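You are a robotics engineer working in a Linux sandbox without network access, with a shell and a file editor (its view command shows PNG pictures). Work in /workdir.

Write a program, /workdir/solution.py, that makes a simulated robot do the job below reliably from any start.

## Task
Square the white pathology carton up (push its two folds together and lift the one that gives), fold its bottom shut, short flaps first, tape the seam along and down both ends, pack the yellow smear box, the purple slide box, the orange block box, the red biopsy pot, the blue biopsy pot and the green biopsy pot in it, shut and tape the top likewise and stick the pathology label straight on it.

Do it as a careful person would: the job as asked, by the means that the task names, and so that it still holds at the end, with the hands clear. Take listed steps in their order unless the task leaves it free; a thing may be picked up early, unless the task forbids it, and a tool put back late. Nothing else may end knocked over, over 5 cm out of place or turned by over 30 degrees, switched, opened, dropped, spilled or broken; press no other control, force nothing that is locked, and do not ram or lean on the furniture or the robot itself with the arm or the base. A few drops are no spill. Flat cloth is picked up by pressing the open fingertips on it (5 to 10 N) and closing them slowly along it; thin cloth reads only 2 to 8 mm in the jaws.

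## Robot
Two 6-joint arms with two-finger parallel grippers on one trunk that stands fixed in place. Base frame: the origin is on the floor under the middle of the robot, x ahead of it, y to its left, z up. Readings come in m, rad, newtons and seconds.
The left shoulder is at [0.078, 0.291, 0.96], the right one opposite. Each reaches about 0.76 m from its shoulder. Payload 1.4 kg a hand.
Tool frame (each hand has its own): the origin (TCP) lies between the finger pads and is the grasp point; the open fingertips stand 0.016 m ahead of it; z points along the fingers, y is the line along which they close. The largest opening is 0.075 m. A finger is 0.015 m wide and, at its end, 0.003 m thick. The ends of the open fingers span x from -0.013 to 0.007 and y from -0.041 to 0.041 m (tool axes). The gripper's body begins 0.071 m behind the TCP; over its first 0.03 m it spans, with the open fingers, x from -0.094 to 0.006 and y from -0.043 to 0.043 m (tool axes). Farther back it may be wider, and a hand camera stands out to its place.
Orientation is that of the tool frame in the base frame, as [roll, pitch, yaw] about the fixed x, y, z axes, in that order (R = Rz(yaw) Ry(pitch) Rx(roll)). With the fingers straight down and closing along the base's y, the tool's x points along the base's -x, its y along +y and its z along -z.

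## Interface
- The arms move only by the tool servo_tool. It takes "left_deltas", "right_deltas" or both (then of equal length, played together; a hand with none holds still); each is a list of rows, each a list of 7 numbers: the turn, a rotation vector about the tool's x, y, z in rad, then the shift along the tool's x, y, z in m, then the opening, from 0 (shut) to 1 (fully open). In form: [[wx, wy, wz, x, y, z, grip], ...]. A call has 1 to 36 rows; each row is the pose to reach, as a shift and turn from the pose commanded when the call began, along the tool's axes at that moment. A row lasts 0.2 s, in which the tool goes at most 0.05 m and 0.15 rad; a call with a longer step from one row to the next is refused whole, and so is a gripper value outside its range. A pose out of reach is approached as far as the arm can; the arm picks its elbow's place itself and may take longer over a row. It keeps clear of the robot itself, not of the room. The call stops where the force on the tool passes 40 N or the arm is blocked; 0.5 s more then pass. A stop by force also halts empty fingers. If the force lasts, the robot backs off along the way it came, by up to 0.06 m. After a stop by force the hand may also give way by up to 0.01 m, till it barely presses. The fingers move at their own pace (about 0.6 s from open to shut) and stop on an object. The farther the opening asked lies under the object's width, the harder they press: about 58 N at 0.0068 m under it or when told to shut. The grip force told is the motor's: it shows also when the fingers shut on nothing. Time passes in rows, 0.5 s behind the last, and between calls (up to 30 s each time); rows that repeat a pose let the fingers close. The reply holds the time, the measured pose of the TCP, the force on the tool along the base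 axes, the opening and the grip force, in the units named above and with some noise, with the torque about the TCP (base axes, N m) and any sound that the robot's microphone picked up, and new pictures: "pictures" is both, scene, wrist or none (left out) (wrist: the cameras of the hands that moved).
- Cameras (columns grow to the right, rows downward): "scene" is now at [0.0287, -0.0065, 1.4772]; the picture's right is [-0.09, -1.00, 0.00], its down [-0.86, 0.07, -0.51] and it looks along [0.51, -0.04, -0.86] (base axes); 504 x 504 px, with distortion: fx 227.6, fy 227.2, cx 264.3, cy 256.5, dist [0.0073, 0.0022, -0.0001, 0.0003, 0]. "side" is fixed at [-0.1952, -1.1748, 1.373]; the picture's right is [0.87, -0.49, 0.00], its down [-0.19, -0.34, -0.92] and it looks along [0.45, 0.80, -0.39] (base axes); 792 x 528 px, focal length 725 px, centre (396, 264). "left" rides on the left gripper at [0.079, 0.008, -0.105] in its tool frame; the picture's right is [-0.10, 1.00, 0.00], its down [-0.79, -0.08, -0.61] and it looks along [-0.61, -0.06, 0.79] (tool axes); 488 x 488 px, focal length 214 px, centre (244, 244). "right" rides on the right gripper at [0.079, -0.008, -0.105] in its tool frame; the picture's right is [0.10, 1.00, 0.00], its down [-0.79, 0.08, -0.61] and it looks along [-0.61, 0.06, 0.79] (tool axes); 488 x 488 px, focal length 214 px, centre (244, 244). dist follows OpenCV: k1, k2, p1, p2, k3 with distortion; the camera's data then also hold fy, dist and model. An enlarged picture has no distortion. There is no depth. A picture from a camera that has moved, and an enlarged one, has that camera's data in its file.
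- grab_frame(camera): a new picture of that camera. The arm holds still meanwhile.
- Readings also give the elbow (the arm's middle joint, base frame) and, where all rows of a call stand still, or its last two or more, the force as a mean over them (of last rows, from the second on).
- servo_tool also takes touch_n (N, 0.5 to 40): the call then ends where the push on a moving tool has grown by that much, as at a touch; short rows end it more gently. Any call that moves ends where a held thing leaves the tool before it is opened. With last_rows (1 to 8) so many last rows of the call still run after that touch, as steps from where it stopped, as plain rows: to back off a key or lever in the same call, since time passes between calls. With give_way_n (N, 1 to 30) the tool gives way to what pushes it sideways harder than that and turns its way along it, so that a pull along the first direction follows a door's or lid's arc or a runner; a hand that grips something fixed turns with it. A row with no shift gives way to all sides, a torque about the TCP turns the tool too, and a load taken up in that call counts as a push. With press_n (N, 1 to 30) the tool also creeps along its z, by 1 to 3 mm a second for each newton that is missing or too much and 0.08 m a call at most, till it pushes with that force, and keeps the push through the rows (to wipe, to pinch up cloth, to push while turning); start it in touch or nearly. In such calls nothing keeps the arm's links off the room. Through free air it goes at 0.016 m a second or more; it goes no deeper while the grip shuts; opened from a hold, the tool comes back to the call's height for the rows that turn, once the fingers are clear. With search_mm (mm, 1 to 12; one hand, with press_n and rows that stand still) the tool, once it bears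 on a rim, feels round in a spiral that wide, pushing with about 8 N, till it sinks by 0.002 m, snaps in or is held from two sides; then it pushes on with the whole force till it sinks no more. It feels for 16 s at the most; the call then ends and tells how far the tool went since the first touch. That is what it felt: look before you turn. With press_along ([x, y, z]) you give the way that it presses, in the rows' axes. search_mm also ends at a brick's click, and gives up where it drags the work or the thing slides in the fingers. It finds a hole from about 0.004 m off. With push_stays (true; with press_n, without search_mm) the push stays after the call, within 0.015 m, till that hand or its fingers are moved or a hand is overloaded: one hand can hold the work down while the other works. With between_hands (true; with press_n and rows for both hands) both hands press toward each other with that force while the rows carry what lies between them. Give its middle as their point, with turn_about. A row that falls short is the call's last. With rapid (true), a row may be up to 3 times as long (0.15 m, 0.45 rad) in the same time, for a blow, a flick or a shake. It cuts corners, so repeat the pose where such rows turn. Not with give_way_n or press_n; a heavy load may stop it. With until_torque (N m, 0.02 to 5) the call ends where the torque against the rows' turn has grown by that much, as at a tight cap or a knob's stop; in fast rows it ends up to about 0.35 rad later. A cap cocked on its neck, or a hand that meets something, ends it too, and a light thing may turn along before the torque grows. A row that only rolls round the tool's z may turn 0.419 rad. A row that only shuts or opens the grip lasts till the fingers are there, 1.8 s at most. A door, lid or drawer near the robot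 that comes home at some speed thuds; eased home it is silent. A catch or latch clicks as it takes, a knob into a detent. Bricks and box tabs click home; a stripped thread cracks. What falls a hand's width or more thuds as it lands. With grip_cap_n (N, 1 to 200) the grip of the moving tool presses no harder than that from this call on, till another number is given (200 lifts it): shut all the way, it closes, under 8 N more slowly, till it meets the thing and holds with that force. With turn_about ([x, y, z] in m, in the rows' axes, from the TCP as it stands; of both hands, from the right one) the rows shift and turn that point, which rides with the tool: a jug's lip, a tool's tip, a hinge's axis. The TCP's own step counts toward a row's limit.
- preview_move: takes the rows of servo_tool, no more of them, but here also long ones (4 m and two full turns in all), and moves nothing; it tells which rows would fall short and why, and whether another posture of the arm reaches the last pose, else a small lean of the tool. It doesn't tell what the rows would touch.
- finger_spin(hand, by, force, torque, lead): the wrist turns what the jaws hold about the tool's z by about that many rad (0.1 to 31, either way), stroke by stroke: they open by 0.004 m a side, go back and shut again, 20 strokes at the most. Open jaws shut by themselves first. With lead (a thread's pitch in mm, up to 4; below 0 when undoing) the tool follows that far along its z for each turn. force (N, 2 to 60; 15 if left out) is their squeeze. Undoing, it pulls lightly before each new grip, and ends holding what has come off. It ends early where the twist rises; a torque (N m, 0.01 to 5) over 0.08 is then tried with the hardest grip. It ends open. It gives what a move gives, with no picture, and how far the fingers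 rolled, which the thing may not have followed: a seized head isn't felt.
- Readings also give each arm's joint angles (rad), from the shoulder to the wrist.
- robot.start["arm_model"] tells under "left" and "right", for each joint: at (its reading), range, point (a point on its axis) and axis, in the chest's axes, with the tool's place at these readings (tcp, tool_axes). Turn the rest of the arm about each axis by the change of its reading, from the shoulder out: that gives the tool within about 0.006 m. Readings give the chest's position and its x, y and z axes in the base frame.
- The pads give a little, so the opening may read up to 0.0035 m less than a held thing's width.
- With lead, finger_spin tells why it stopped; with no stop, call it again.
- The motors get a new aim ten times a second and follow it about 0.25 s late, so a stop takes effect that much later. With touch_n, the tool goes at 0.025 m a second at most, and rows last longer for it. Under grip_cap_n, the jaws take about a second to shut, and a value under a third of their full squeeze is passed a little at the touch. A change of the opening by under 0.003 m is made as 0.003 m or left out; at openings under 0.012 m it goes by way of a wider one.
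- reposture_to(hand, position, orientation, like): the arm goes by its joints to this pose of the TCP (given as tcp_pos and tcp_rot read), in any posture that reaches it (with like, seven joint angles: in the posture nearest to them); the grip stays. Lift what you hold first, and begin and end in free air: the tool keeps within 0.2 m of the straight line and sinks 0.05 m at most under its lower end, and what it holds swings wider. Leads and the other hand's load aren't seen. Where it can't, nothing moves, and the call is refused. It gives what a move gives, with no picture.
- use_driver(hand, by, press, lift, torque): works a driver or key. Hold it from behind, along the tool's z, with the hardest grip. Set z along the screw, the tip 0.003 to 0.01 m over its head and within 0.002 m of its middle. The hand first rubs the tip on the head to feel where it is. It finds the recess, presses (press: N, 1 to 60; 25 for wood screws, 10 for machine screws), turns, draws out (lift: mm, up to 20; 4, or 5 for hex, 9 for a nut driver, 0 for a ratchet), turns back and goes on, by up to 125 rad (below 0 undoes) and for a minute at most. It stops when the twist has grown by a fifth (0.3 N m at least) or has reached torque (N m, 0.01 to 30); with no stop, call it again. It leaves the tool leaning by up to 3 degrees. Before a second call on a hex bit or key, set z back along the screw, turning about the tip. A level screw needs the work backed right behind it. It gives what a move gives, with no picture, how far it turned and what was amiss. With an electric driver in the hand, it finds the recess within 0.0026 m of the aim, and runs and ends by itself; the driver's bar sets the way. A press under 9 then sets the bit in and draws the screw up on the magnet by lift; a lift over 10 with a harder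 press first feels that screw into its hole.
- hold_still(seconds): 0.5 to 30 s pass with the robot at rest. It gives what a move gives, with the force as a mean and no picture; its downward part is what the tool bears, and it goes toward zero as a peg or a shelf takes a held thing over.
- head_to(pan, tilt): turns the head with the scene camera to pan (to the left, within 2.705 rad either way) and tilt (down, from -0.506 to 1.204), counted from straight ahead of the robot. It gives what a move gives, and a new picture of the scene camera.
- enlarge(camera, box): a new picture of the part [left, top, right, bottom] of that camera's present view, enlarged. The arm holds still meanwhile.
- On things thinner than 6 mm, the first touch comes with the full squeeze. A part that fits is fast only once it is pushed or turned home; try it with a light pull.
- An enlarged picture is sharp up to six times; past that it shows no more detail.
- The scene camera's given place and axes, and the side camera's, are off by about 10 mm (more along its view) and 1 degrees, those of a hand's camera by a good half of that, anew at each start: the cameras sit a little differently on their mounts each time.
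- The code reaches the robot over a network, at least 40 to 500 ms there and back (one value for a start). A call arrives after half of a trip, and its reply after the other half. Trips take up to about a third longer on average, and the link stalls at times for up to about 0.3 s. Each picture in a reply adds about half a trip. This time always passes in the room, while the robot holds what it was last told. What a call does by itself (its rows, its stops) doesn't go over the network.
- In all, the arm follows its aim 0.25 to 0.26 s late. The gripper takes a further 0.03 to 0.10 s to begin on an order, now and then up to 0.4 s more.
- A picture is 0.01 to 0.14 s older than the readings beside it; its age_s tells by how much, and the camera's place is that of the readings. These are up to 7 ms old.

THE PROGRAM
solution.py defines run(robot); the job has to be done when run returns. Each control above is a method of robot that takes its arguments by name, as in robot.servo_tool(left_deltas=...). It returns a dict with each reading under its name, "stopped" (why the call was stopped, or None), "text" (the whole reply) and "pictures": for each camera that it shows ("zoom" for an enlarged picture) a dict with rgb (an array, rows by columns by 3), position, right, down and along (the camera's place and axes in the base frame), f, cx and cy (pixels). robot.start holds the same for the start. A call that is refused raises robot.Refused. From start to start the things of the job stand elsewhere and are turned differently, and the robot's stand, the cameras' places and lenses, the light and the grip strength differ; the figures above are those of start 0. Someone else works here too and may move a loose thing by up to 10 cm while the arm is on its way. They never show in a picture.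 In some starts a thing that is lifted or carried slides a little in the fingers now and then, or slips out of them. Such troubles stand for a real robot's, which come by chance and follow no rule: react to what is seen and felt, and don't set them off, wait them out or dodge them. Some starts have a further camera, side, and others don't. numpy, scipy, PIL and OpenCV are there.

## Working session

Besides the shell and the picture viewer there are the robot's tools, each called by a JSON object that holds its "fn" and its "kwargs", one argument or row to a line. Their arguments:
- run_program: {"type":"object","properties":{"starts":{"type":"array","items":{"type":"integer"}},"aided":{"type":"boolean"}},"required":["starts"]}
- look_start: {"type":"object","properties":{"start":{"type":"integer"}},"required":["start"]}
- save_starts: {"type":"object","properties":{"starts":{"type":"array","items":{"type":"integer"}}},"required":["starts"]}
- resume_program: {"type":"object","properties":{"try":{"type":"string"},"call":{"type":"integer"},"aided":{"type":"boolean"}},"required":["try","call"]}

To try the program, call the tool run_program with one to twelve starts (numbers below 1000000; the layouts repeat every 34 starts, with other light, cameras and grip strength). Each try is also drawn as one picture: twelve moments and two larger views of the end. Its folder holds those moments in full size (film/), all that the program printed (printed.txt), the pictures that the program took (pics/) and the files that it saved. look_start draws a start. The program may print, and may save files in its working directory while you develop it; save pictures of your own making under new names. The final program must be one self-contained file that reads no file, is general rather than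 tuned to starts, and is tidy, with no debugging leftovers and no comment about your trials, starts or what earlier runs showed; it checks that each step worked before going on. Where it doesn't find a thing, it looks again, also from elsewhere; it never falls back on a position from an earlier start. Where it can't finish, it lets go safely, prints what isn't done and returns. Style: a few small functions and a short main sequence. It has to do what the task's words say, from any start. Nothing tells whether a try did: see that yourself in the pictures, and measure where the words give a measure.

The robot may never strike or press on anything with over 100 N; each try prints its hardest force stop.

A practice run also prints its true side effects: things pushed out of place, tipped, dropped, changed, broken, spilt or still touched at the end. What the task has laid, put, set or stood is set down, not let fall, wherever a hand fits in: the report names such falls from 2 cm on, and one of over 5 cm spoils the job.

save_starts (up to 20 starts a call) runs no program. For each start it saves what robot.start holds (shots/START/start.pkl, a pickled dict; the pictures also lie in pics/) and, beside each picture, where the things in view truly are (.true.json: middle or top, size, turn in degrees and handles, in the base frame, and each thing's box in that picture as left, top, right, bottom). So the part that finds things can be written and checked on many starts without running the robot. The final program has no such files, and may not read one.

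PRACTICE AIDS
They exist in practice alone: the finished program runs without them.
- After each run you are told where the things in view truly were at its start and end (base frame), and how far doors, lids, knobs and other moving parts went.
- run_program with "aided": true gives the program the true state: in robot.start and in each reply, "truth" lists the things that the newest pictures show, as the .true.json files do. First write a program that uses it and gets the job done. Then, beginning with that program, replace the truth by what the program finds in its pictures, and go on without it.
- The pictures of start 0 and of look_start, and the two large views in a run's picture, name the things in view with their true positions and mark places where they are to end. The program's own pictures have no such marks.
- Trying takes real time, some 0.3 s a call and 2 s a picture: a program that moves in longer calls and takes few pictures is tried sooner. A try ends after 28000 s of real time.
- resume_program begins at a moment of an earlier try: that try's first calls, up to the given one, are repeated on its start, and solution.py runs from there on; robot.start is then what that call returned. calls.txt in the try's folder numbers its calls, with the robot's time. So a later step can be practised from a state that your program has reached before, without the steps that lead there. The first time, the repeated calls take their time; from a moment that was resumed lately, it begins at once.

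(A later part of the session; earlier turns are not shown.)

```bash
cd /workdir && cat src/a_motion.py
```

```text
"""Squares a flat carton up, shuts and tapes its bottom, packs it, shuts and tapes its top and labels it."""
import contextlib
import copy
import itertools
import re

import cv2
import numpy as np
from scipy.optimize import least_squares
from scipy.spatial.transform import Rotation

HANDS = ('left', 'right')
ENDS = (('left', 1), ('right', -1))
TABLE = 0.74
Z = np.array([0., 0., 1.])
NO_PUSH = np.zeros(3)


class Trouble(Exception):
    """A step did not work."""


class Unseen(Trouble):
    """A thing is not seen, or not as it should be."""


class NoWay(Trouble):
    """A hand cannot get to a pose."""


class Stopped(Trouble):
    """The robot has cut a move short."""


# ---------------------------------------------------------------- geometry

def sind(a):
    return np.sin(np.radians(a))


def cosd(a):
    return np.cos(np.radians(a))


def unit(v):
    return np.asarray(v, float) / np.linalg.norm(v)


def bearing(v):
    return np.degrees(np.arctan2(v[1], v[0]))


def wrap(a, period=360):
    return (a + period / 2) % period - period / 2


def turn(v):
    return Rotation.from_rotvec(v).as_matrix()


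def turn_of(R):
    return Rotation.from_matrix(R).as_rotvec()


def yawed(a):
    return turn(np.radians(a) * Z)


def toward(start, end, share):
    """The pose (p, R, ...) that lies a share of the way between two."""
    return start[0] + share * (end[0] - start[0]), start[1] @ turn(share * turn_of(start[1].T @ end[1])), *end[2:]


def frame(z, x):
    z = unit(z)
    x = unit(x - z * (x @ z))
    return np.column_stack([x, np.cross(z, x), z])


def lean(ahead, side, pitch, tilt=0):
    """Tool frame that points down, pitched toward ahead and tilted toward side, with its camera behind."""
    return frame(sind(pitch) * ahead + cosd(pitch) * (sind(tilt) * side - cosd(tilt) * Z), -ahead)


def grid(*lines):
    return np.stack(np.meshgrid(*lines), -1).reshape(-1, len(lines))


def beads(*segments):
    """Spheres (x, y, z, radius) along segments (start, end, radius)."""
    rows = [np.r_[p, r] for a, b, r in segments
            for p in np.linspace(a, b, 2 + int(np.linalg.norm(np.subtract(b, a)) / max(r, 0.012)))]
    return np.array(rows).reshape(-1, 4)


def distance(points, block):
    """Signed distance of points from a block (centre, axes, half sizes)."""
    centre, axes, half = block
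    d = np.abs((points - centre) @ axes) - half
    return np.linalg.norm(np.maximum(d, 0), axis=-1) + np.minimum(d.max(-1), 0)


# ---------------------------------------------------------------- arms

class Chain:
    """Kinematics of one arm."""
    USED = [0, 1, 3, 4, 5, 6]
    SHY = np.array([1, 1, 14, 1, 1, 1])  # A straight elbow does not bend again.

    def __init__(self, start, name):
        model, chest = start['arm_model'][name], np.array(start['chest position'])
        self.zero = np.array(model['at'])[self.USED]
        self.low, self.high = np.array(model['range'])[self.USED].T
        self.points = np.array(model['point'])[self.USED] + chest
        self.axes = np.array([unit(a) for a in np.array(model['axis'])[self.USED]])
        self.cross = np.array([np.cross(np.eye(3), a) for a in self.axes])
        self.tcp = np.array(model['tcp']) + chest
        self.tool = Rotation.from_matrix(np.array(model['tool_axes']).T).as_matrix()

    def links(self, q):
        """Tool place and frame, joint places and joint axes, for one posture or many."""
        d = (np.asarray(q) - self.zero)[..., None, None]
        turns = np.eye(3) + np.sin(d) * self.cross + (1 - np.cos(d)) * (self.cross @ self.cross)
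        R, t = np.broadcast_to(np.eye(3), d.shape[:-3] + (3, 3)), 0
        points, axes = [], []
        for k, (p, a) in enumerate(zip(self.points, self.axes)):
            points.append(R @ p + t)
            axes.append(R @ a)
            R = R @ turns[..., k, :, :]
            t = points[-1] - R @ p
        return R @ self.tcp + t, R @ self.tool, np.stack(points, -2), np.stack(axes, -2)

    def pose(self, q):
        return self.links(q)[:2]

    def jacobian(self, q):
        p, _, points, axes = self.links(q)
        return np.vstack([np.cross(axes, p - points).T, axes.T])

    def near(self, p, R, q, rounds=40, tip=NO_PUSH, margin=0):
        """The posture next to q that comes nearest to a pose of the tip, and by how much it misses; the turn gives way first."""
        low, high = self.low + margin * self.SHY, self.high - margin
        for _ in range(rounds):
            p0, R0, points, axes = self.links(q)
            p0 = p0 + R0 @ tip
            miss = np.r_[p - p0, 0.03 * turn_of(R @ R0.T)]
            J = np.vstack([np.cross(axes, p0 - points).T, 0.03 * axes.T])
            for _ in range(3):
                step = J.T @ np.linalg.solve(J @ J.T + 2e-5 * np.eye(6), miss)
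                free = np.where(step > 0, q < high, q > low) | (step == 0)
                if free.all():
                    break
                J *= free
            q = np.clip(q + step * 0.4 / max(0.4, np.abs(step).max()), low, high)
            if np.abs(step).max() < 1e-4:
                break
        return q, np.linalg.norm(miss)

    def solve(self, p, R, tip=NO_PUSH, most=1e-4):
        """A posture for a pose of the tip, or None."""
        facing = np.radians(bearing(p - R @ (tip + [0.044, 0, 0.15]) - self.points[0])) * self.axes[0][2]
        found = []
        for roll in (0, -1.6, 1.6):
            found.append(self.near(p, R, np.array([facing, 0.4, 1.4, 0.6, 1.57, roll]), 25, tip, 0.04))
            if found[-1][1] < 1e-4:
                break
        q, miss = min(found, key=lambda result: result[1])
        return q if miss < most else None

    def slack(self, q):
        return np.minimum(q - self.low, self.high - q).min()


class Arm:
    """One arm: where its tip is wanted, how hard it is to push, and the command that makes the soft joints do so.
    told is the arm as its readings and commands have it; chain is the arm with the offsets of its joints and its base."""
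    MISS = 0.008
    STIFFNESS = np.array([80., 80., 80., 10., 10., 10.])
    FRICTION, DRAG = np.array([[0.0045, 0.0078, 0.006, 0.0195, 0.0195, 0.016], [0.001, 0.002, 0.0023, 0.0057, 0.004, 0.004]])
    SAG = np.array([0, -0.0038, -0.0036, 0, 0, 0])
    PALM = beads(*[((x, -0.028, -0.086), (x, 0.028, -0.086), 0.017) for x in (-0.079, -0.044, -0.009)],
                 ((-0.044, 0, -0.125), (-0.044, 0, -0.17), 0.036),
                 ((0.085, 0, -0.108), (0.085, 0, -0.108), 0.022), ((0.085, 0, -0.108), (-0.01, 0, -0.14), 0.008))
    FINGER = beads(((0.004, 0.001, 0.014), (0.002, 0.007, -0.015), 0.003), ((0.002, 0.007, -0.015), (-0.004, 0.015, -0.06), 0.009),
                   ((-0.011, 0.001, 0.014), (-0.036, 0.005, -0.017), 0.003), ((-0.036, 0.005, -0.017), (-0.083, 0.008, -0.056), 0.006),
                   ((-0.02, 0.015, -0.035), (-0.055, 0.015, -0.058), 0.01))

    def __init__(self, name, start):
        self.name = name
        self.told, self.chain = Chain(start, name), Chain(start, name)
        self.limits = np.array([self.told.low + 0.028 * Chain.SHY, self.told.high - 0.035])
        self.grip = 1.0
        self.tip = np.zeros(3)
        self.read(start)
        self.sent = self.reading
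        self.restart()
        self.drop()

    def read(self, reply):
        self.reading = np.array(reply[self.name + '_tcp_pos']), Rotation.from_euler('xyz', reply[self.name + '_tcp_rot']).as_matrix()
        self.q = self.told.near(*self.reading, np.array(reply[self.name + '_joint angles'])[Chain.USED], 5)[0]
        self.pos, self.rot = self.chain.pose(self.q)
        self.width = reply[self.name + '_gripper_width']

    def restart(self):
        self.p, self.R = self.pos, self.rot
        self.wanted = self.turned = self.q
        self.push = NO_PUSH
        self.way, self.bend, self.trim, self.friction = np.zeros((4, 6))

    def correct(self, offsets, shift):
        self.chain.zero, self.chain.points, self.chain.tcp = self.told.zero - offsets, self.told.points + shift, self.told.tcp + shift
        (self.pos, self.rot), (self.p, self.R) = self.chain.pose(self.q), self.chain.pose(self.wanted)

    def take(self, weight, centre, shape):
        self.weight, self.centre, self.cargo = weight, np.asarray(centre, float), shape
        self.source, self.span = (self.p, self.R), self.width

    def drop(self):
        self.take(0.0, NO_PUSH, beads())

    @contextlib.contextmanager
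    def bare(self):
        """Leave what the hand holds out of its body for a while."""
        cargo, self.cargo = self.cargo, beads()
        try:
            yield
        finally:
            self.cargo = cargo

    @property
    def at(self):
        return self.pos + self.rot @ self.tip

    @property
    def goal(self):
        return self.p + self.R @ self.tip

    def holds(self, width):
        return abs(self.width - width) < 0.006

    def error(self):
        return np.linalg.norm(self.at - self.goal) + 0.1 * np.linalg.norm(turn_of(self.rot @ self.R.T))

    def posture(self, p, R, most=1e-4):
        return self.chain.solve(p, R, self.tip, most)

    def reaches(self, *poses):
        return all(self.posture(*pose[:2]) is not None for pose in poses)

    def softness(self, way):
        """How far the tool's command has to lead for each newton that the tip pushes this way."""
        J = self.chain.jacobian(self.wanted)
        return np.linalg.norm(J[:3] @ (J.T @ np.r_[way, np.cross(self.R @ self.tip, way)] / self.STIFFNESS))

    def lead(self):
        return self.way * self.friction + self.bend

    def command(self):
        return (*self.told.pose(np.clip(self.wanted + self.lead() + self.trim, *self.limits)), self.grip)

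    def row(self, p, R, grip):
        p0, R0 = self.sent
        return np.r_[turn_of(R0.T @ R), R0.T @ (p - p0), grip]

    def aim(self, q, grip, push):
        """The joints give under the push and the load, and their friction grows with all that they bear."""
        self.p, self.R, points, axes = self.chain.links(q)
        self.wanted, self.grip, self.push = q, grip, push

        def torque(place, force, joints=6):
            return (np.cross(place - points, force) * axes).sum(1) * (np.arange(6) < joints)

        pushing, lifting = torque(self.goal, push), torque(self.p + self.R @ self.centre, self.weight * Z)
        own = (torque(points[1:3].mean(0), 15 * Z, 2) + torque(points[2:4].mean(0), 12 * Z, 3) + torque(points[4], 6 * Z, 4)
               + torque(self.p - self.R @ [0.03, 0, 0.1], 8 * Z))
        self.bend = (pushing + lifting) / self.STIFFNESS + self.SAG
        self.friction = self.FRICTION + self.DRAG * np.abs(pushing + lifting + own)
        urge = q + 0.15 * pushing / self.STIFFNESS
        turns = np.abs(urge - self.turned) > 0.0015
        self.way = np.where(turns, np.sign(urge - self.turned), self.way)
        self.turned = np.where(turns | ((urge - self.turned) * self.way > 0), urge, self.turned)
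        return self.command()

    def reach(self, p, R, grip, push):
        q, miss = self.chain.near(p, R, self.wanted, tip=self.tip, margin=0.04)
        dev('miss', self.name, miss)
        if miss > self.MISS:
            raise NoWay(f'the {self.name} hand cannot reach {np.round(p, 3)}')
        return self.aim(q, grip, push)

    def learn(self, normal=None):
        """Trim the command by what is left of the error; in touch with a face, take the face's place as felt."""
        if normal is not None:
            self.p = self.p + normal * ((self.at - self.goal) @ normal)
            before, self.wanted = self.wanted, self.chain.near(self.p, self.R, self.wanted)[0]
            self.turned = self.turned + self.wanted - before
        error = self.wanted - self.q
        trim = self.trim + error * np.where(error * self.way > 0, 0.9, 0.4)
        self.way = np.where(np.abs(error) > 0.003, np.sign(error), self.way)
        least, most = self.limits - self.wanted - self.lead()
        self.trim = np.clip(trim, np.minimum(least, 0), np.maximum(most, 0))
        return self.command()

    def body(self, q, grip=None):
        """Centres and radii of spheres that cover the hand, its load and the arm; the upper arm's come last."""
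        p, R, points, _ = self.chain.links(q)
        finger = self.FINGER + [0, 0.0375 * (self.grip if grip is None else grip), 0, 0]
        hand = np.vstack([finger, finger * [1, -1, 1, 1], self.PALM, self.cargo])
        centres, radii = [p[..., None, :] + hand[:, :3] @ np.swapaxes(R, -1, -2)], [hand[:, 3]]
        for k, count, radius in ((3, 3, 0.046), (2, 7, 0.042), (1, 6, 0.04)):
            t = np.linspace(0, 1, count)[:, None]
            centres.append(points[..., k + 1, None, :] * (1 - t) + points[..., k, None, :] * t)
            radii.append(np.full(count, radius))
        return np.concatenate(centres, -2), np.concatenate(radii)


class Bot:
    """Both arms, and the things that their free moves go round."""

    def __init__(self, robot):
        self.robot, self.last, self.tries = robot, robot.start, 0
        self.arm = {h: Arm(h, robot.start) for h in HANDS}
        level = np.eye(3)
        self.things = {'table': ([0.7, 0, TABLE - 0.1], level, [0.53, 1.2, 0.1]),
                       'platform': ([0.0426, 0, 0.819], level, [0.1216, 0.4354, 0.035]),
                       'mast': ([-0.02, 0, 1.2], level, [0.07, 0.07, 0.4]), 'head': ([0, 0, 1.5], level, [0.13, 0.13, 0.13])}

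    def call(self, name, **arguments):
        try:
            reply = getattr(self.robot, name)(**arguments)
        except self.robot.Refused as refusal:
            raise Trouble(str(refusal)) from refusal
        if 'left_tcp_pos' in reply:
            self.last = reply
            for arm in self.arm.values():
                arm.read(reply)
        return reply

    def heard(self, sound):
        return any(line.startswith('heard') and sound in line for line in self.last['text'].split('\n'))

    def play(self, rows, **options):
        """Send rows of commanded poses (p, R, grip), in as many calls as they need; a long first step is divided.
        A row that falls short ends its call for both hands."""
        while all(rows.values()):
            parts = 1 + int(max(np.linalg.norm(self.arm[h].row(*poses[0])[:6] / np.repeat([0.3, 0.07], 3)) for h, poses in rows.items()))
            rows = {h: [toward(self.arm[h].sent, poses[0], t / parts) for t in range(parts)] + poses for h, poses in rows.items()}
            deltas = {h: np.array([self.arm[h].row(*pose) for pose in poses[1:37]]) for h, poses in rows.items()}
            n = min(1 + np.argmax(np.r_[np.linalg.norm(d[:-1, :3], axis=1) > 1.8, True]) for d in deltas.values())
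            reply = self.call('servo_tool', rapid=True, **{h + '_deltas': d[:n].tolist() for h, d in deltas.items()}, **options)
            short = re.findall(r'(\w+) hand out of reach.*?row (\d+).*?short by ([\d.]+)', reply['text'])
            n = min([n] + [int(row) for _, row, _ in short])
            for h, poses in rows.items():
                lack = sum(float(way) for hand, _, way in short if hand == h)
                self.arm[h].sent = toward(poses[n], poses[n - 1], lack / max(lack, np.linalg.norm(poses[n][0] - poses[n - 1][0]), 1e-6))[:2]
            self.check_stop(rows)
            rows = {h: poses[max(n, parts) + 1:] for h, poses in rows.items()}

    def renew(self, h):
        """Rows count from the last command, so their errors add up; this tells a free hand its whole pose anew."""
        arm = self.arm[h]
        arm.way = np.sign(arm.wanted - arm.q)
        p, R, _ = arm.command()
        with contextlib.suppress(Trouble):
            self.call('reposture_to', hand=h, position=p.tolist(), orientation=Rotation.from_matrix(R).as_euler('xyz').tolist(),
                      like=np.insert(arm.q, 2, 0).tolist())
            arm.sent = p, R
        self.check_stop([h])

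    def check_stop(self, moved):
        """A stop makes both hands' commands their measured poses; a hand that was only holding takes up its push again."""
        why = self.last['stopped']
        if not why:
            return
        for h, arm in self.arm.items():
            arm.sent = arm.reading
            if h in moved or not arm.push.any():
                arm.restart()
        for h, arm in self.arm.items():
            if arm.push.any():
                push, arm.push = arm.push, NO_PUSH
                self.go(h, push=push)
        raise Stopped(why)

    def move(self, paths, speed=0.15, spin=0.6, rest=1, **options):
        """paths: hand -> waypoints (p, R, grip, push), None or left out for unchanged, passed in step by the hands."""
        rows, arms = {h: [] for h in paths}, {h: copy.copy(self.arm[h]) for h in paths}
        for k in range(max(map(len, paths.values()))):
            legs, n = {}, 1
            for h, way in paths.items():
                arm = arms[h]
                now = (arm.goal, arm.R, arm.grip, arm.push)
                p, R, grip, push = [a if b is None else b for a, b in zip(now, (*way[min(k, len(way) - 1)], None, None, None))]
                legs[h] = now, p - now[0], turn_of(arm.R.T @ R), grip, push - arm.push
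                n = max(n, *(np.linalg.norm(legs[h][i]) / most for i, most in ((1, 0.2 * speed), (2, 0.2 * spin), (4, 2))))
            n = int(np.ceil(n - 1e-6))
            for h, (now, shift, twist, grip, more) in legs.items():
                rows[h] += [arms[h].reach(now[0] + shift * t, now[1] @ turn(twist * t), grip, now[3] + more * t)
                            for t in np.arange(1, n + 1) / n]
        for h in paths:
            vars(self.arm[h]).update(vars(arms[h]))
        self.play({h: r + r[-1:] * rest for h, r in rows.items()}, **options)

    def go(self, h, p=None, R=None, grip=None, push=None, **options):
        self.move({h: [(p, R, grip, push)]}, **options)

    def both(self, steps, **options):
        self.move({h: [step[h] for step in steps] for h in steps[0]}, **options)

    def release(self, h, grip):
        """Open the fingers, and only then lift the cap on their force."""
        self.go(h, grip=grip, rest=2)
        self.go(h, rest=0, grip_cap_n=200)

    def use(self, tip):
        for arm in self.arm.values():
            arm.tip = tip

    def settle(self, *hands, within=0.002, tries=2):
        for _ in range(tries):
            off = [h for h in hands or HANDS if self.arm[h].error() > within]
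            if any(self.arm[h].error() > 0.07 for h in off):
                raise Trouble('a hand is held up')
            if off:
                self.play({h: [self.arm[h].learn()] * 2 for h in off})

    def track(self, steps, speed=0.05, within=0.004, most=8):
        """Pass the steps one by one; what a tip falls short by is added to its push, up to most newtons."""
        extra = {h: NO_PUSH for h in steps[0]}
        for step in steps:
            for _ in range(3):
                self.move({h: [(p, R, g, push + extra[h])] for h, (p, R, g, push) in step.items()}, speed=speed, rest=0)
                short = {h: self.arm[h].goal - self.arm[h].at for h in step}
                for h in step:
                    more = extra[h] + 180 * short[h]
                    extra[h] = more * most / max(np.linalg.norm(more), most)
                if max(map(np.linalg.norm, short.values())) < within:
                    break

    def clearance(self, h, q, grip=None, but=()):
        """The least gap between an arm in these postures and the things, the other arm and its own shoulder."""
        arm, other = self.arm[h], self.arm[HANDS[h == 'left']]
        centres, radii = arm.body(q, grip)
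        gaps = [(distance(centres, block) - radii)[..., :-6].min(-1) for name, block in self.things.items() if name not in but]
        for mine, places, sizes in ((slice(None), *other.body(other.wanted)),
                                    (slice(-16), arm.chain.points[1] - np.outer([0, 0.05, 0.1], Z), 0.035)):
            squares = (centres[..., mine, :] ** 2).sum(-1)[..., None] + (places ** 2).sum(-1) - 2 * centres[..., mine, :] @ places.T
            gaps.append((np.sqrt(np.abs(squares)) - radii[mine, None] - sizes).min((-1, -2)) - 0.015)
        return np.min(gaps, axis=0)

    def leeway(self, h, poses, grip=None, but=()):
        """The least gap round a hand at these poses, less a little where it can hardly reach them; -1 where it cannot."""
        arm = self.arm[h]
        postures = [arm.posture(*pose[:2]) for pose in poses]
        if any(q is None for q in postures):
            return -1
        return min(0.015, self.clearance(h, np.array(postures), grip, ('table', *but)).min()) - 0.05 * max(0, 0.3 - min(map(arm.chain.slack, postures)))

    def route(self, h, goal, grip, but):
        """Postures from the present one to the goal, by way of two others where the straight way is not clear."""
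        arm, chance = self.arm[h], np.random.default_rng(self.tries)
        ends = np.array([arm.wanted, goal])
        room = self.clearance(h, ends, grip, but)

        def judged(middle):
            corners = np.vstack([ends[0], middle, ends[1]])
            way = np.vstack([np.linspace(a, b, 2 + int(np.abs(b - a).max() / 0.04))[1:] for a, b in zip(corners, corners[1:])])
            wanted = np.min([np.abs(way - q).max(1) * 0.06 + r - 0.004 for q, r in zip(ends, room)], axis=0).clip(None, 0.03)
            lack = (wanted - self.clearance(h, way, grip, but)).clip(0)
            cost = 80 * np.linalg.norm(lack) + np.linalg.norm(np.diff(corners, axis=0), axis=1).sum()
            return cost, (lack / np.maximum(wanted, 0.006)).max(), middle, way

        def shifted(shift, back):
            return np.array([arm.chain.near(p + shift - back * R[:, 2], R, q, 8, margin=0.08)[0] for q, p, R in zip(ends, *arm.chain.pose(ends))])

        best = judged(np.linspace(*ends, 4)[1:3])
        for shifts in (grid([0], [0], [0, 0.04, 0.08, 0.14]), grid([-0.08, 0], [-0.09, 0, 0.09], [0.08, 0.14, 0.2])):
            if best[1] > 0.1:
                best = min([best] + [judged(shifted(shift, back)) for shift in shifts for back in (0, 0.05)], key=lambda way: way[0])
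        for k in range(1000):
            if best[1] < min(0.1 + k / 1000, 0.6):
                return best[3]
            trial = best[2] + chance.normal(0, chance.choice([0.04, 0.1, 0.25]), 6) * chance.choice([[1, 0], [0, 1], [1, 1]])[:, None]
            best = min(best, judged(np.clip(trial, arm.chain.low + 0.05 * Chain.SHY, arm.chain.high - 0.08)), key=lambda way: way[0])
        raise NoWay(f'the {h} hand finds no free way')

    def travel(self, h, p, R, grip=None, speed=0.35, but=()):
        """Move a hand's tip through free air to a pose."""
        arm = self.arm[h]
        grip = arm.grip if grip is None else grip
        goal = arm.posture(p, R, arm.MISS)
        if goal is None:
            raise NoWay(f'the {h} hand cannot reach {np.round(p, 3)}')
        dev('miss', h, 0.03 * np.linalg.norm(turn_of(R.T @ arm.chain.pose(goal)[1])))
        self.settle(h, within=0.014)
        arm.trim = np.zeros(6)
        way = np.vstack([arm.wanted, self.route(h, goal, max(grip, arm.grip), but)])
        places, frames = arm.chain.pose(way)
        twists = Rotation.from_matrix(frames[1:] @ frames[:-1].transpose(0, 2, 1)).magnitude()
        lengths = np.max([np.linalg.norm(np.diff(places, axis=0), axis=1), 0.28 * twists, 0.28 * np.abs(np.diff(way, axis=0)).max(1)], axis=0)
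        along = np.r_[0, np.cumsum(lengths + 1e-6)]
        n = 2 + int(1.3 * along[-1] / (0.2 * speed))
        t = np.arange(1, n + 1) / n
        marks = along[-1] * (0.5 * t + 0.25 * (1 - np.cos(np.pi * t)))
        rows = [arm.aim(q, grip, NO_PUSH) for q in np.column_stack([np.interp(marks, along, joint) for joint in way.T])]
        self.play({h: rows + rows[-1:]})
        if 0.009 < arm.error() < 0.07:
            dev('astray', h)
            self.renew(h)
            dev('astray', h)

    def park(self, *hands):
        """Put hands aside, out of the head camera's view of the table; if none are named, those that are free."""
        for h, side in ENDS:
            arm, out = self.arm[h], yawed(55 * side)
            place = np.array([0.25, 0.57 * side, 1.0])
            if (h in hands or not (hands or arm.weight or arm.push.any())) and np.linalg.norm(arm.p - place) > 0.01:
                R = lean(out[:, 0], out[:, 1], 15)
                self.travel(h, place + R @ arm.tip, R)
```

```bash
cd /workdir && cat src/b_eyes.py && sed -n 1,330p src/b_scene.py
```

```text
# ---------------------------------------------------------------- pictures

BASE = np.zeros(3), np.eye(3)


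def outline(*polygons):
    """The sides of polygons, as segments."""
    return np.concatenate([np.stack([p, np.roll(p, -1, 0)], 1) for p in map(np.asarray, polygons)])


def rectangle(centre, a, b):
    return np.asarray(centre) + np.array([[-1, -1], [1, -1], [1, 1], [-1, 1]]) @ np.array([a, b])


def circle(centre, radius, axes=np.eye(3), count=24):
    angles = np.arange(count) * 360 / count
    return centre + radius * np.column_stack([cosd(angles), sind(angles)]) @ axes.T[:2]


class View:
    """A picture and its camera. mount is the camera's own shift and turn; blind holds the spheres that cover the arms."""

    def __init__(self, picture, mount, blind=beads(), carrier=BASE):
        p, R = carrier
        self.given = R.T @ (picture['position'] - p), R.T @ np.column_stack([picture[k] for k in ('right', 'down', 'along')])
        self.focal = np.array([picture['f'], picture.get('fy', picture['f'])])
        self.centre = np.array([picture['cx'], picture['cy']]) - 0.5
        self.rgb, self.blind = picture['rgb'].astype(np.float32), blind
        self.tone = cv2.GaussianBlur(np.log(self.rgb + 15), (0, 0), 0.8)
        self.place(mount, carrier)

    def place(self, mount, carrier=BASE):
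        (eye, axes), (p, R) = self.given, carrier
        self.eye, self.axes = p + R @ (eye + axes @ mount[:3]), R @ axes @ turn(mount[3:])

    def project(self, points):
        local = (points - self.eye) @ self.axes
        return self.centre + self.focal * local[..., :2] / local[..., 2:]

    def on_level(self, pixels, z):
        rays = np.concatenate([(pixels - self.centre) / self.focal, np.ones(np.shape(pixels)[:-1] + (1,))], -1) @ self.axes.T
        return self.eye + rays * (z - self.eye[2]) / rays[..., 2:]

    def pixel_size(self, point):
        return (point - self.eye) @ self.axes[:, 2] / self.focal[0]

    def sample(self, image, pixels, border=cv2.BORDER_REPLICATE):
        flat = pixels.reshape(len(pixels), -1, 2).astype(np.float32)
        return cv2.remap(image, flat, None, cv2.INTER_LINEAR, borderMode=border).reshape(pixels.shape[:-1] + image.shape[2:])

    def shows(self, points, panels=np.zeros((0, 4, 3))):
        """Which points lie in the picture, and behind neither an arm nor one of these parallelograms."""
        pixels, rays = self.project(points), points - self.eye
        seen = ((pixels > 3) & (pixels < np.array(self.rgb.shape[1::-1]) - 4)).all(-1) & (rays @ self.axes[:, 2] > 0.03)
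        far, spheres = np.linalg.norm(rays, axis=1)[:, None], self.blind[:, :3] - self.eye
        along = rays @ spheres.T / far
        seen &= ~(((spheres ** 2).sum(1) - along ** 2 < self.blind[:, 3] ** 2) & (along > 0.04) & (along < far + self.blind[:, 3])).any(1)
        for corner, a, _, b in panels:
            basis = np.linalg.inv(np.column_stack([a - corner, b - corner, unit(np.cross(a - corner, b - corner))]))
            start, step = basis @ (self.eye - corner), rays @ basis.T
            t = -start[2] / step[:, 2]
            hit = start[:2] + t[:, None] * step[:, :2]
            seen &= ~((t > 0) & (t < 1 - 0.004 / far[:, 0]) & ((hit > -0.01) & (hit < 1.01)).all(1))
        return seen

    def marks(self, segments, panels):
        """Visible places on the segments: their segment, how far along it they lie, and the normal in the picture."""
        ends = self.project(segments)
        runs = ends[:, 1] - ends[:, 0]
        lengths = np.linalg.norm(runs, axis=1) + 1e-9
        counts = np.ceil(lengths.clip(0, 900) / 9).astype(int)
        index = np.repeat(np.arange(len(segments)), counts)
        share = np.concatenate([(np.arange(n) + 0.5) / n for n in counts])[:, None]
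        seen = self.shows(between(segments, index, share), panels)
        return index[seen], share[seen], (runs / lengths[:, None])[index[seen]] @ np.array([[0, 1], [-1, 0]])

    def edges(self, pixels, normals, reach):
        """For each place, how many pixels along its normal the best edge lies, and how strong that is."""
        steps = np.arange(-reach - 2, reach + 3)
        across = pixels[:, None] + steps[:, None] * normals[:, None]
        profile = np.mean([self.sample(self.tone, across + k * normals[:, None, ::-1] * [1, -1]) for k in (-2, 0, 2)], 0)
        slope = np.linalg.norm(profile[:, 2:] - profile[:, :-2], axis=-1)
        before, here, after = slope[:, :-2], slope[:, 1:-1], slope[:, 2:]
        best = ((here >= before) * (here >= after) * np.sqrt(here) * np.exp(-(steps[2:-2] / reach) ** 2)).argmax(1)
        before, here, after = (a[np.arange(len(best)), best] for a in (before, here, after))
        peak = (here >= before) & (here >= after)
        return best - reach + peak * 0.5 * (after - before) / (np.abs(2 * here - before - after) + 1e-6), here * peak

    def support(self, segments, panels, weights):
        """How many places on a wire model lie on clear edges, less a share of those that do not, each by the weight of its segment."""
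        part = weights > 0
        index, share, normals = self.marks(segments[part], panels)
        if not len(index):
            return 0
        strength = self.edges(self.project(between(segments[part], index, share)), normals, 2)[1]
        return (np.clip(strength / 0.15, 0, 1.2) - 0.2) @ weights[part][index]

    def search(self, shape, guess, span, swing):
        """The place (x, y, angle, ...) within span and swing of the guess where most of a wire model lies on edges."""
        step = max(0.004, span / 24)
        blur = step / max(self.pixel_size(np.r_[guess[:2], 0.8]), 2e-4)
        dx, dy = (cv2.Sobel(self.tone, -1, *order) / 4 for order in ((1, 0), (0, 1)))
        maps = [np.clip(np.linalg.norm(dx * cosd(a) + dy * sind(a), axis=-1) / 0.08 - 0.4, 0, 1) *
                (np.linalg.norm(dx * cosd(a) + dy * sind(a), axis=-1) > 1.8 * np.linalg.norm(dx * sind(a) - dy * cosd(a), axis=-1))
                for a in range(0, 180, 15)]
        maps = np.array([cv2.GaussianBlur(cv2.dilate(cv2.medianBlur(m.astype(np.float32), 3), np.ones((1 + int(blur),) * 2)), (0, 0), blur / 2) for m in maps])
        maps[:, [0, -1]] = maps[:, :, [0, -1]] = 0
        line = np.arange(-span, span + step / 2, step)
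        shifts = np.stack(np.meshgrid(line, line, [0]), -1).reshape(-1, 1, 3)
        found = []
        for angle in guess[2] + np.arange(-swing, swing + 1, 3):
            values = np.r_[guess[:2], angle, guess[3:]]
            segments, panels = shape(values)
            index, share, normals = self.marks(segments, panels)
            pixels = np.clip(self.project(between(segments, index, share) + shifts).round().astype(int), 0, np.array(maps.shape[:0:-1]) - 1)
            scores = maps[np.round(bearing(normals.T) / 15).astype(int) % 12, pixels[..., 1], pixels[..., 0]].sum(1) / (len(index) + 20)
            values[:2] += shifts[scores.argmax(), 0, :2]
            found.append((scores.max(), values))
        return max(found, key=lambda pair: pair[0])[1]


def between(segments, index, share):
    return segments[index, 0] * (1 - share) + segments[index, 1] * share


def fit(shape, guess, spread, views, reaches=(10, 6, 4, 3)):
    """Draw a wire model onto the edges in the views. Gives its values, and for each segment its places seen and those found."""
    values, spread = np.array(guess, float), np.array(spread, float)
    for reach in reaches:
        segments, panels = shape(values)
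        marks = [(view, *view.marks(segments, panels)) for view in views]
        marks = [mark for mark in marks if len(mark[1])]
        if not marks:
            return values, np.zeros(len(segments)), np.zeros(len(segments))
        wanted, strength = np.hstack([view.edges(view.project(between(segments, i, s)), n, reach) for view, i, s, n in marks])

        def across(x):
            segments = shape(x)[0]
            return np.concatenate([(view.project(between(segments, i, s)) * n).sum(1) for view, i, s, n in marks])

        slopes = np.column_stack([across(values + 0.01 * d) - across(values - 0.01 * d) for d in np.diag(spread)]) / 0.02
        trust, step = np.clip(strength / 0.06 - 0.5, 0, 1), np.zeros(len(values))
        for scale in np.geomspace(reach, reach / 4, 6):
            weighted = slopes.T * trust / (1 + ((wanted - slopes @ step) / scale) ** 2) ** 2 / 4
            step = np.linalg.solve(weighted @ slopes + np.eye(len(step)), weighted @ wanted + (guess - values) / spread)
        values = values + step * spread
    index = np.concatenate([mark[1] for mark in marks])
    found = (trust > 0.2) & (np.abs(wanted - slopes @ step) < 2)
    return values, np.bincount(index, minlength=len(segments)), np.bincount(index, found, len(segments))


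# ---------------------------------------------------------------- the things

NO_PANELS = np.zeros((0, 4, 3))
FAR, LEFT, NEAR, RIGHT = range(4)
SHUT = 90, 120, 90, 120
GUN = {'roll': (0.128, 0.026, 0.052, 0.052, 0.03), 'nose': (0.2, -0.024, 0.048, 0.024, 0.03), 'handle': (0.005, 0, 0.07, 0.011, 0.015)}
TAPE_HUE = 30
UPTURNED, UPRIGHT, LYING, TRAY = TABLE + 0.177, TABLE + 0.1025, TABLE + 0.153, TABLE + 0.004
ITEMS = {'yellow smear box': (50, (0.08, 0.04, 0.022)), 'purple slide box': (270, (0.082, 0.034, 0.03)),
         'orange block box': (23, (0.062, 0.046, 0.034)), 'red biopsy pot': (0, (0.042, 0.042, 0.042)),
         'blue biopsy pot': (218, (0.042, 0.042, 0.042)), 'green biopsy pot': (138, (0.042, 0.042, 0.042))}


class Pose:
    """A place with level axes U and V, turned by angle."""

    def __init__(self, centre, angle, height):
        self.top, self.angle = np.r_[centre[:2], height], angle
        self.axes = yawed(angle)
        self.U, self.V, _ = self.axes.T

    @property
    def values(self):
        return np.r_[self.top[:2], self.angle]

    def at(self, u, v, z):
        return self.top + self.axes @ (u, v, z)

    def moved(self, u, v, z=0, angle=0):
        return Pose(self.at(u, v, 0), self.angle + angle, self.top[2] + z)

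    def raised(self, height):
        return Pose(self.top, self.angle, height)

    def off(self, other):
        return np.linalg.norm(self.top - other.top) + 0.002 * abs(wrap(self.angle - other.angle))

    def block(self, u, v, low, high):
        return self.at(0, 0, (low + high) / 2), self.axes, np.array([u, v, (high - low) / 2])

    def spread(self, points):
        return self.top + np.asarray(points) @ self.axes.T


def patch(u, v, z=0):
    return grid(np.linspace(-u, u, 9), np.linspace(-v, v, 9), [z])


STANDING = patch(0.0765, 0.1115)


def poses_spread(places, points):
    """The points as they lie for each of many places (x, y, angle)."""
    return places[:, None] * [1, 1, 0] + points @ turn(np.radians(-places[:, 2:]) * Z)


def placed(values, height, segments, panels=NO_PANELS):
    pose = Pose(values, values[2], height)
    return pose.spread(segments), pose.spread(panels)


def cuboid(top, height):
    return np.array([top] + [[a, b, b - height * Z, a - height * Z] for a, b in outline(top)])


def flat_wire(values):
    """The upper flaps of the flat carton, which may gape by an angle: U runs from its bottom flaps to its top flaps, V along its walls."""
    raised = 0.15 * np.array([0, 1 - cosd(values[3]), sind(values[3])])
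    flaps = [np.array([(0.054 * s, v, 0.0125), (0.1265 * s, v, 0.0125), (0.1265 * s, w, z), (0.054 * s, w, z)]) + np.outer([1, 1, w < 0, w < 0], raised)
             for s in (-1, 1) for v, w, z in ((0.038, 0.183, 0.0075), (0.032, -0.183, 0.0125))]
    return placed(values, TABLE, np.vstack([outline(flap)[:3] for flap in flaps]))


def finger_wire():
    """The open fingers' outline as their own camera sees it, in the tool's axes."""
    inner = [(-0.04, 0.0388, -0.0245), (-0.0108, 0.0388, 0.016), (0.005, 0.0388, 0.016)]
    outer = [(0.005, 0.0409, 0.016), (0.006, 0.045, -0.0115), (0.006, 0.0525, -0.03)]
    finger = np.vstack([outline(inner)[:2], outline(outer)[:2]])
    return np.vstack([finger, finger * [1, -1, 1]]), NO_PANELS


def carton_wire(values, height):
    """The squared carton, from its rim's middle (its upper wall's when it lies, open end to the robot), skew and four flap angles."""
    skew, flaps = values[3], values[4:]
    rim = rectangle((0, 0, 0), 0.0765 * np.array([cosd(skew), sind(skew), 0]), (0, 0.1115, 0))[[1, 2, 3, 0]]
    drop = (0.177 if height == LYING else height - TABLE) * Z
    panels = []
    for a, b, angle in zip(rim, np.roll(rim, -1, 0), flaps):
        run = unit(b - a)
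        out = 0.076 * (cosd(angle) * Z + sind(angle) * np.cross(Z, run))
        panels += [[a + 0.003 * run, a + 0.003 * run + out, b - 0.003 * run + out, b - 0.003 * run], [a, a - drop, b - drop, b]]
    panels = np.array(panels)
    if height == LYING:
        panels = (panels - rim[:2].mean(0) + 0.0505 * Z) @ turn([0, np.pi / 2, 0]) + 0.0765 * (cosd(skew) - 1) * Z
    return placed(values, height, outline(*panels), panels)


def taped_wire(values, height):
    faces = cuboid(rectangle(0.002 * Z, (0.0775, 0, 0), (0, 0.1125, 0)), height - TABLE + 0.002)
    tape = rectangle(0.002 * Z, (0.024, 0, 0), (0, 0.1125, 0))
    return placed(values, height, np.vstack([outline(*faces), outline(tape)[1::2]]), faces)


def item_model(size):
    """The edges of a box or a pot round its middle, and the faces that hide some of them."""
    if size[0] == size[1]:
        rings = [circle(z * Z, r, count=16) for z, r in ((0.021, 0.021), (0.01, 0.021), (-0.021, 0.0195))]
        return outline(*rings), np.array([rectangle((0, 0, 0), 0.0205 * yawed(a)[0], 0.021 * Z) for a in (0, 45, 90, 135)])
    faces = cuboid(rectangle(size[2] / 2 * Z, (size[0] / 2, 0, 0), (0, size[1] / 2, 0)), size[2])
    return outline(*faces), np.vstack([faces, -faces[:1]])


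def item_wire(values, size):
    return placed(values * [1, 1, size[0] > size[1]], TRAY + size[2] / 2, *item_model(size))


def item_block(item, size):
    return item.block(size[0] / 2, size[1] / 2, -size[2], 0)


def gun_blocks(gun):
    return {name: gun.moved(u, v).block(length, width, -0.03, top) for name, (u, v, length, width, top) in GUN.items()}


def gun_wire(values):
    """The tape gun, from the middle of its handle: U points to the roller, and the roll is on the side of V."""
    rings = [circle(np.array([0.128, 0.026, 0.028]), r) for r in (0.054, 0.037)] + [circle(np.array([0.235, -0.034, 0.028]), 0.012, count=8)]
    return placed(values, TABLE + 0.029, outline(rectangle((0.007, 0, 0.013), (0.0645, 0, 0), (0, 0.0105, 0)), *rings))


def held_gun_wire():
    """The tape gun from any side, in its own axes: the roll, its hub, the handle and the tape that runs to the roller."""
    roll, handle = circle(np.array([0.128, 0.026, 0]), 0.055, count=20), rectangle((0.007, 0, 0), (0.0645, 0, 0), (0, 0.0105, 0))
    sides = np.array([[a - z * Z, b - z * Z, b + z * Z, a + z * Z] for ring, z in ((roll, 0.024), (handle, 0.014)) for a, b in outline(ring)])
    tape = rectangle((0.18, -0.037, 0), (0.05, -0.009, 0), 0.024 * Z)
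    hub = circle(np.array([0.128, 0.026, 0.025]), 0.037)
    return np.vstack([outline(roll - 0.024 * Z, roll + 0.024 * Z, hub, *sides[-4:]), outline(tape)[::2]]), sides


def label_wire(values):
    """The label, whose free end points against U, and its feeder."""
    label, feeder = rectangle((0, 0, 0), (0.057, 0, 0), (0, 0.038, 0)), cuboid(rectangle((0.029, 0, -0.0015), (0.054, 0, 0), (0, 0.0585, 0)), 0.072)
    sides = outline(*feeder[1:]).reshape(4, 4, 2, 3)[:, 1:3].reshape(-1, 2, 3)
    return placed(values, TABLE + 0.075, np.vstack([outline(label), outline(feeder[0])[:3], sides]), np.vstack([[label], feeder]))


def hued(rgb, hue, within=14, least=0.42):
    h, s, v = np.moveaxis(cv2.cvtColor(rgb.reshape(1, -1, 3) / 255, cv2.COLOR_RGB2HSV).reshape(rgb.shape), -1, 0)
    return (np.abs(wrap(h - hue)) < within) & (s > least) & (v > 0.18)


def tinted(rgb, hue, least):
    """Pixels of a thing's colour. Red and green have to be strong, to stand out from the cloth and the table."""
    return hued(rgb, hue, 11 + hue / 20, 0.35 if hue in (0, 138) else least)


def pale(rgb):
    """Pixels of the carton's colour."""
    return (rgb.min(-1) > 0.84 * rgb.max(-1)) & (rgb[..., 0] > 0.94 * rgb[..., 1]) & (rgb.max(-1) > 95)


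class Scene:
    """What the head camera shows, and where the things were last seen."""
    CELL = 0.004
    GRID = np.stack(np.meshgrid(np.arange(0.1, 1.0, CELL), np.arange(-0.85, 0.85, CELL), [0], indexing='ij'), -1)[:, :, 0]

    def __init__(self, bot):
        self.bot = bot
        self.mounts, self.gains = ({camera: np.full(size, value) for camera in ('scene', *HANDS)} for size, value in ((6, 0.0), (3, 1.0)))
        self.box = self.gun = self.label = self.rest = self.hold = self.slant = None
        self.items, self.gape, self.pried, self.taped = {}, 0, False, False
        self.sizes = {name: size for name, (_, size) in ITEMS.items()}

    def view(self, picture, camera='scene', carrier=BASE):
        blind = [np.column_stack(arm.body(arm.q)) + [0, 0, 0, 0.004 if h == camera else 0.01] for h, arm in self.bot.arm.items()]
        for spheres in blind:
            spheres[-6:, 3] = 0.035
        return View(dict(picture, rgb=picture['rgb'] * self.gains[camera]), self.mounts[camera], np.vstack(blind), carrier)

    def hand_view(self, h):
        arm = self.bot.arm[h]
        view = self.view(self.bot.call('grab_frame', camera=h)['pictures'][h], h, arm.reading)
        view.place(self.mounts[h], (arm.pos, arm.rot))
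        return view

    def look(self, point, size, pan=None):
        """An enlarged picture of so many metres round a point."""
        way = np.asarray(point) - [0, 0, 1.48]
        tilt = min(1.2, np.arctan2(-way[2], np.hypot(*way[:2]) - 0.03))
        whole = self.view(self.bot.call('head_to', pan=float(np.radians(bearing(way)) if pan is None else pan), tilt=float(tilt))['pictures']['scene'])
        half = min(size / 2 / whole.pixel_size(point), len(whole.rgb) / 2 - 1)
        middle = np.clip(whole.project(np.array(point)), half, len(whole.rgb) - half)
        box = np.r_[middle - half, middle + half].astype(int).tolist()
        return self.view(self.bot.call('enlarge', camera='scene', box=box)['pictures']['zoom'])

    def plan(self, view, z):
        """The picture as seen from above, for things of this height."""
        return view.sample(view.rgb, view.project(self.GRID + z * Z), cv2.BORDER_CONSTANT)

    def cells(self, points):
        return np.round((points[..., :2] - self.GRID[0, 0, :2]) / self.CELL).astype(np.int32)

    def lookup(self, chart, points):
        return chart[tuple(np.moveaxis(np.clip(self.cells(points), 0, np.array(chart.shape) - 1), -1, 0))]

    def depth(self, mask):
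        """How deep each cell lies in the mask."""
        inner, outer = (cv2.distanceTransform(m.astype(np.uint8), cv2.DIST_L2, 5) for m in (mask > 0, mask == 0))
        return self.CELL * (inner - outer)

    def room(self, points, firm, avoid):
        """How far the points keep from what stands on the table and from the blocks to avoid; the firm ones also from its edge."""
        gaps = [self.lookup(self.free, points), self.lookup(self.inside, points) + np.where(firm, 0.035, 1), *(distance(points, block) for block in avoid)]
        return np.min(gaps, axis=(0, -1))

    def lack(self, places, points, avoid=()):
        """For places (x, y, angle) of a thing that covers these points of the table, how much room is wanting."""
        avoid = [*avoid, *(self.bot.things[name] for name in GUN if name in self.bot.things)]
        firm = (np.abs(points[:, 1]) < 0.5 * points[:, 1].max()) | (np.abs(points[:, 0]) < 0.04)
        return (0.035 - self.room(poses_spread(places, points + (TABLE + 0.025) * Z), firm, avoid)).clip(0)

    def spot(self, wanted, points=STANDING, swing=0, weight=8, avoid=()):
        """The pose next to the wanted one that has room for a thing."""
        line = np.arange(-0.15, 0.151, 0.01)
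        offsets = grid(line, line, np.arange(-swing, swing + 1, 5))
        cost = 12 * ((offsets * [1.3, 1, 0.0025]) ** 2).sum(1) + weight * self.lack(wanted.values + offsets, points, avoid)
        values = wanted.values + offsets[cost.argmin()]
        return Pose(values, values[2], wanted.top[2])

    def calibrate(self):
        """Find how the head camera sits on its mount from the outline of the robot's own platform, and its colour cast."""
        views = [self.look([0.1, y, 0.85], 0.9, pan) for y, pan in ((0.25, 1.3), (-0.25, -1.3), (0, 0))]

        def platform(mount):
            for view in views:
                view.place(mount)
            return outline(rectangle((0.0426, 0, 0.854), (0.1216, 0, 0), (0, 0.4354, 0))), NO_PANELS

        self.mounts['scene'], seen, found = fit(platform, np.zeros(6), [0.02] * 3 + [0.03] * 3, views, (24, 16, 10, 6, 3, 3))
        if found.sum() < 0.5 * seen.sum():
            raise Trouble('the head camera cannot be calibrated')
        middle = self.plan(views[-1], TABLE)[70:150, 100:320]
        self.gains['scene'] = np.array([137, 168, 157]) / np.median(middle[hued(middle, 145, 45, 0.09)], 0)

    def lookouts(self, h, point, count):
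        """Tool poses of all kinds from which a hand's camera sees a point."""
        arm, chance, postures = self.bot.arm[h], np.random.default_rng(0), []
        for yaw, pitch, tilt, far in chance.uniform((-110, -15, -55, 0.24), (110, 75, 55, 0.36), (500, 4)):
            R = lean(*yawed(yaw).T[:2], pitch, tilt)
            eye = point - far * R @ [-0.5, 0, 0.86]
            q = arm.chain.solve(eye - R @ [0.079, 0, -0.105], R) if eye[2] > TABLE + 0.15 else None
            if q is not None and arm.chain.slack(q) > 0.1 and self.bot.clearance(h, q, 1) > 0.04:
                postures.append(q)
        chosen = postures[:1]
        while len(chosen) < min(count, len(postures)):
            chosen.append(max(postures, key=lambda q: np.linalg.norm((chosen - q) * [2, 2, 2, 1.4, 1.4, 1], axis=1).min()))
        return [arm.chain.pose(q) for q in sorted(chosen, key=lambda q: q[5])]

    def look_round(self, h, point, count):
        """A hand's pictures of a point from many sides, each with the arm's posture."""
        arm, shots = self.bot.arm[h], []
        for p, R in self.lookouts(h, point, count):
            with contextlib.suppress(NoWay):
                self.bot.travel(h, p + R @ arm.tip, R, 1)
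                self.bot.go(h, rest=0)
                shots.append((self.hand_view(h), arm.q))
        return shots

    def calibrate_hand(self, h):
        """Find the offsets of an arm's joints and base from its camera's pictures of the flat carton and of its own fingers."""
        arm, flat, shots = self.bot.arm[h], self.box, self.look_round(h, self.box.top, 14)
        self.bot.park()
        bare, values = copy.copy(shots[0][0]), np.zeros(12)
        bare.blind = beads()

        def fingers(shift):
            bare.place(np.r_[shift, values[9:]])
            return finger_wire()

        def carton(values):
            for view, q in shots:
                p, R = arm.told.pose(q + values[:6])
                view.place(np.r_[shift, values[9:]], (p + values[6:9], R))
            return flat_wire(np.r_[flat.values, 0])

        for _ in range(2):
            shift = fit(fingers, np.zeros(3), [0.005] * 3, [bare], (16, 10, 6, 4, 3))[0]
            values, seen, found = fit(carton, np.zeros(12), [0.012] * 3 + [0.04] * 3 + [0.01, 0.01, 0.004] + [0.008] * 3,
                                      [view for view, _ in shots], (24, 24, 16, 10, 6, 4, 3))
        dev('hand', h, shots, shift, values, found.sum() / seen.sum())
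        if self.find_flat().off(flat) > 0.006 or found.sum() < 0.45 * seen.sum():
            raise Trouble(f'the {h} arm cannot be calibrated')
        arm.correct(values[:6], values[6:9])
        self.mounts[h] = np.r_[shift, values[9:]]
        white = np.median([view.sample(view.rgb, view.project(flat.spread(patch(0.06, 0.1)))) for view, _ in shots], (0, 1))
        self.gains[h] = self.gains[h] * white.mean() / white

    def patches(self, mask, size):
        """The middles of the patches on the table that fill a square of this size best."""
        fill = cv2.blur((mask & self.table).astype(np.float32), (round(size / self.CELL) | 1,) * 2)
        fill = cv2.GaussianBlur(fill, (0, 0), 1.5)
        for _ in range(3):
            middle = self.GRID.reshape(-1, 3)[fill.argmax()]
            if fill.max() > 0.15:
                yield middle[:2]
            fill[np.linalg.norm(self.GRID - middle, axis=-1) < size + 0.03] = 0

    def close_up(self, view, wire, pose):
        """A thing's pose as an arm has it, from a picture of its own camera; None if it is not there."""
        def raised(values):
            return [part + values[3] * Z for part in wire(values[:3])]

        fits = [fit(raised, view.search(raised, np.r_[pose.values, up], 0.016, 3), [0.008, 0.008, 3, 0.008], [view], (9, 6, 4, 3)) for up in (-0.008, 0, 0.008)]
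        values, seen, found = max(fits, key=lambda result: 2 * result[2].sum() - result[1].sum())
        dev('fit', 'close', view, raised, values, seen, found)
        if found.sum() > 0.72 * (seen.sum() + 4) and abs(values[3]) < 0.022:
            return Pose(values, values[2], pose.top[2] + values[3])

    def locate(self, name, wire, size, last, hints, least, check=lambda view, values, share: (share, values), spread=()):
        """Fit a wire model where the thing was last, then there again with the hands aside, then at the hints from wide pictures.
        check may amend a fit and the share of its edges that were found; a fit far from the guess needs a greater share."""
        def guesses():
            if last is not None:
                yield [last]
                self.bot.park()
                yield [last]
            for pan in (0, -0.5, 0.5):
                view = self.look([0.45, 0, TABLE], 1.6, pan)
```

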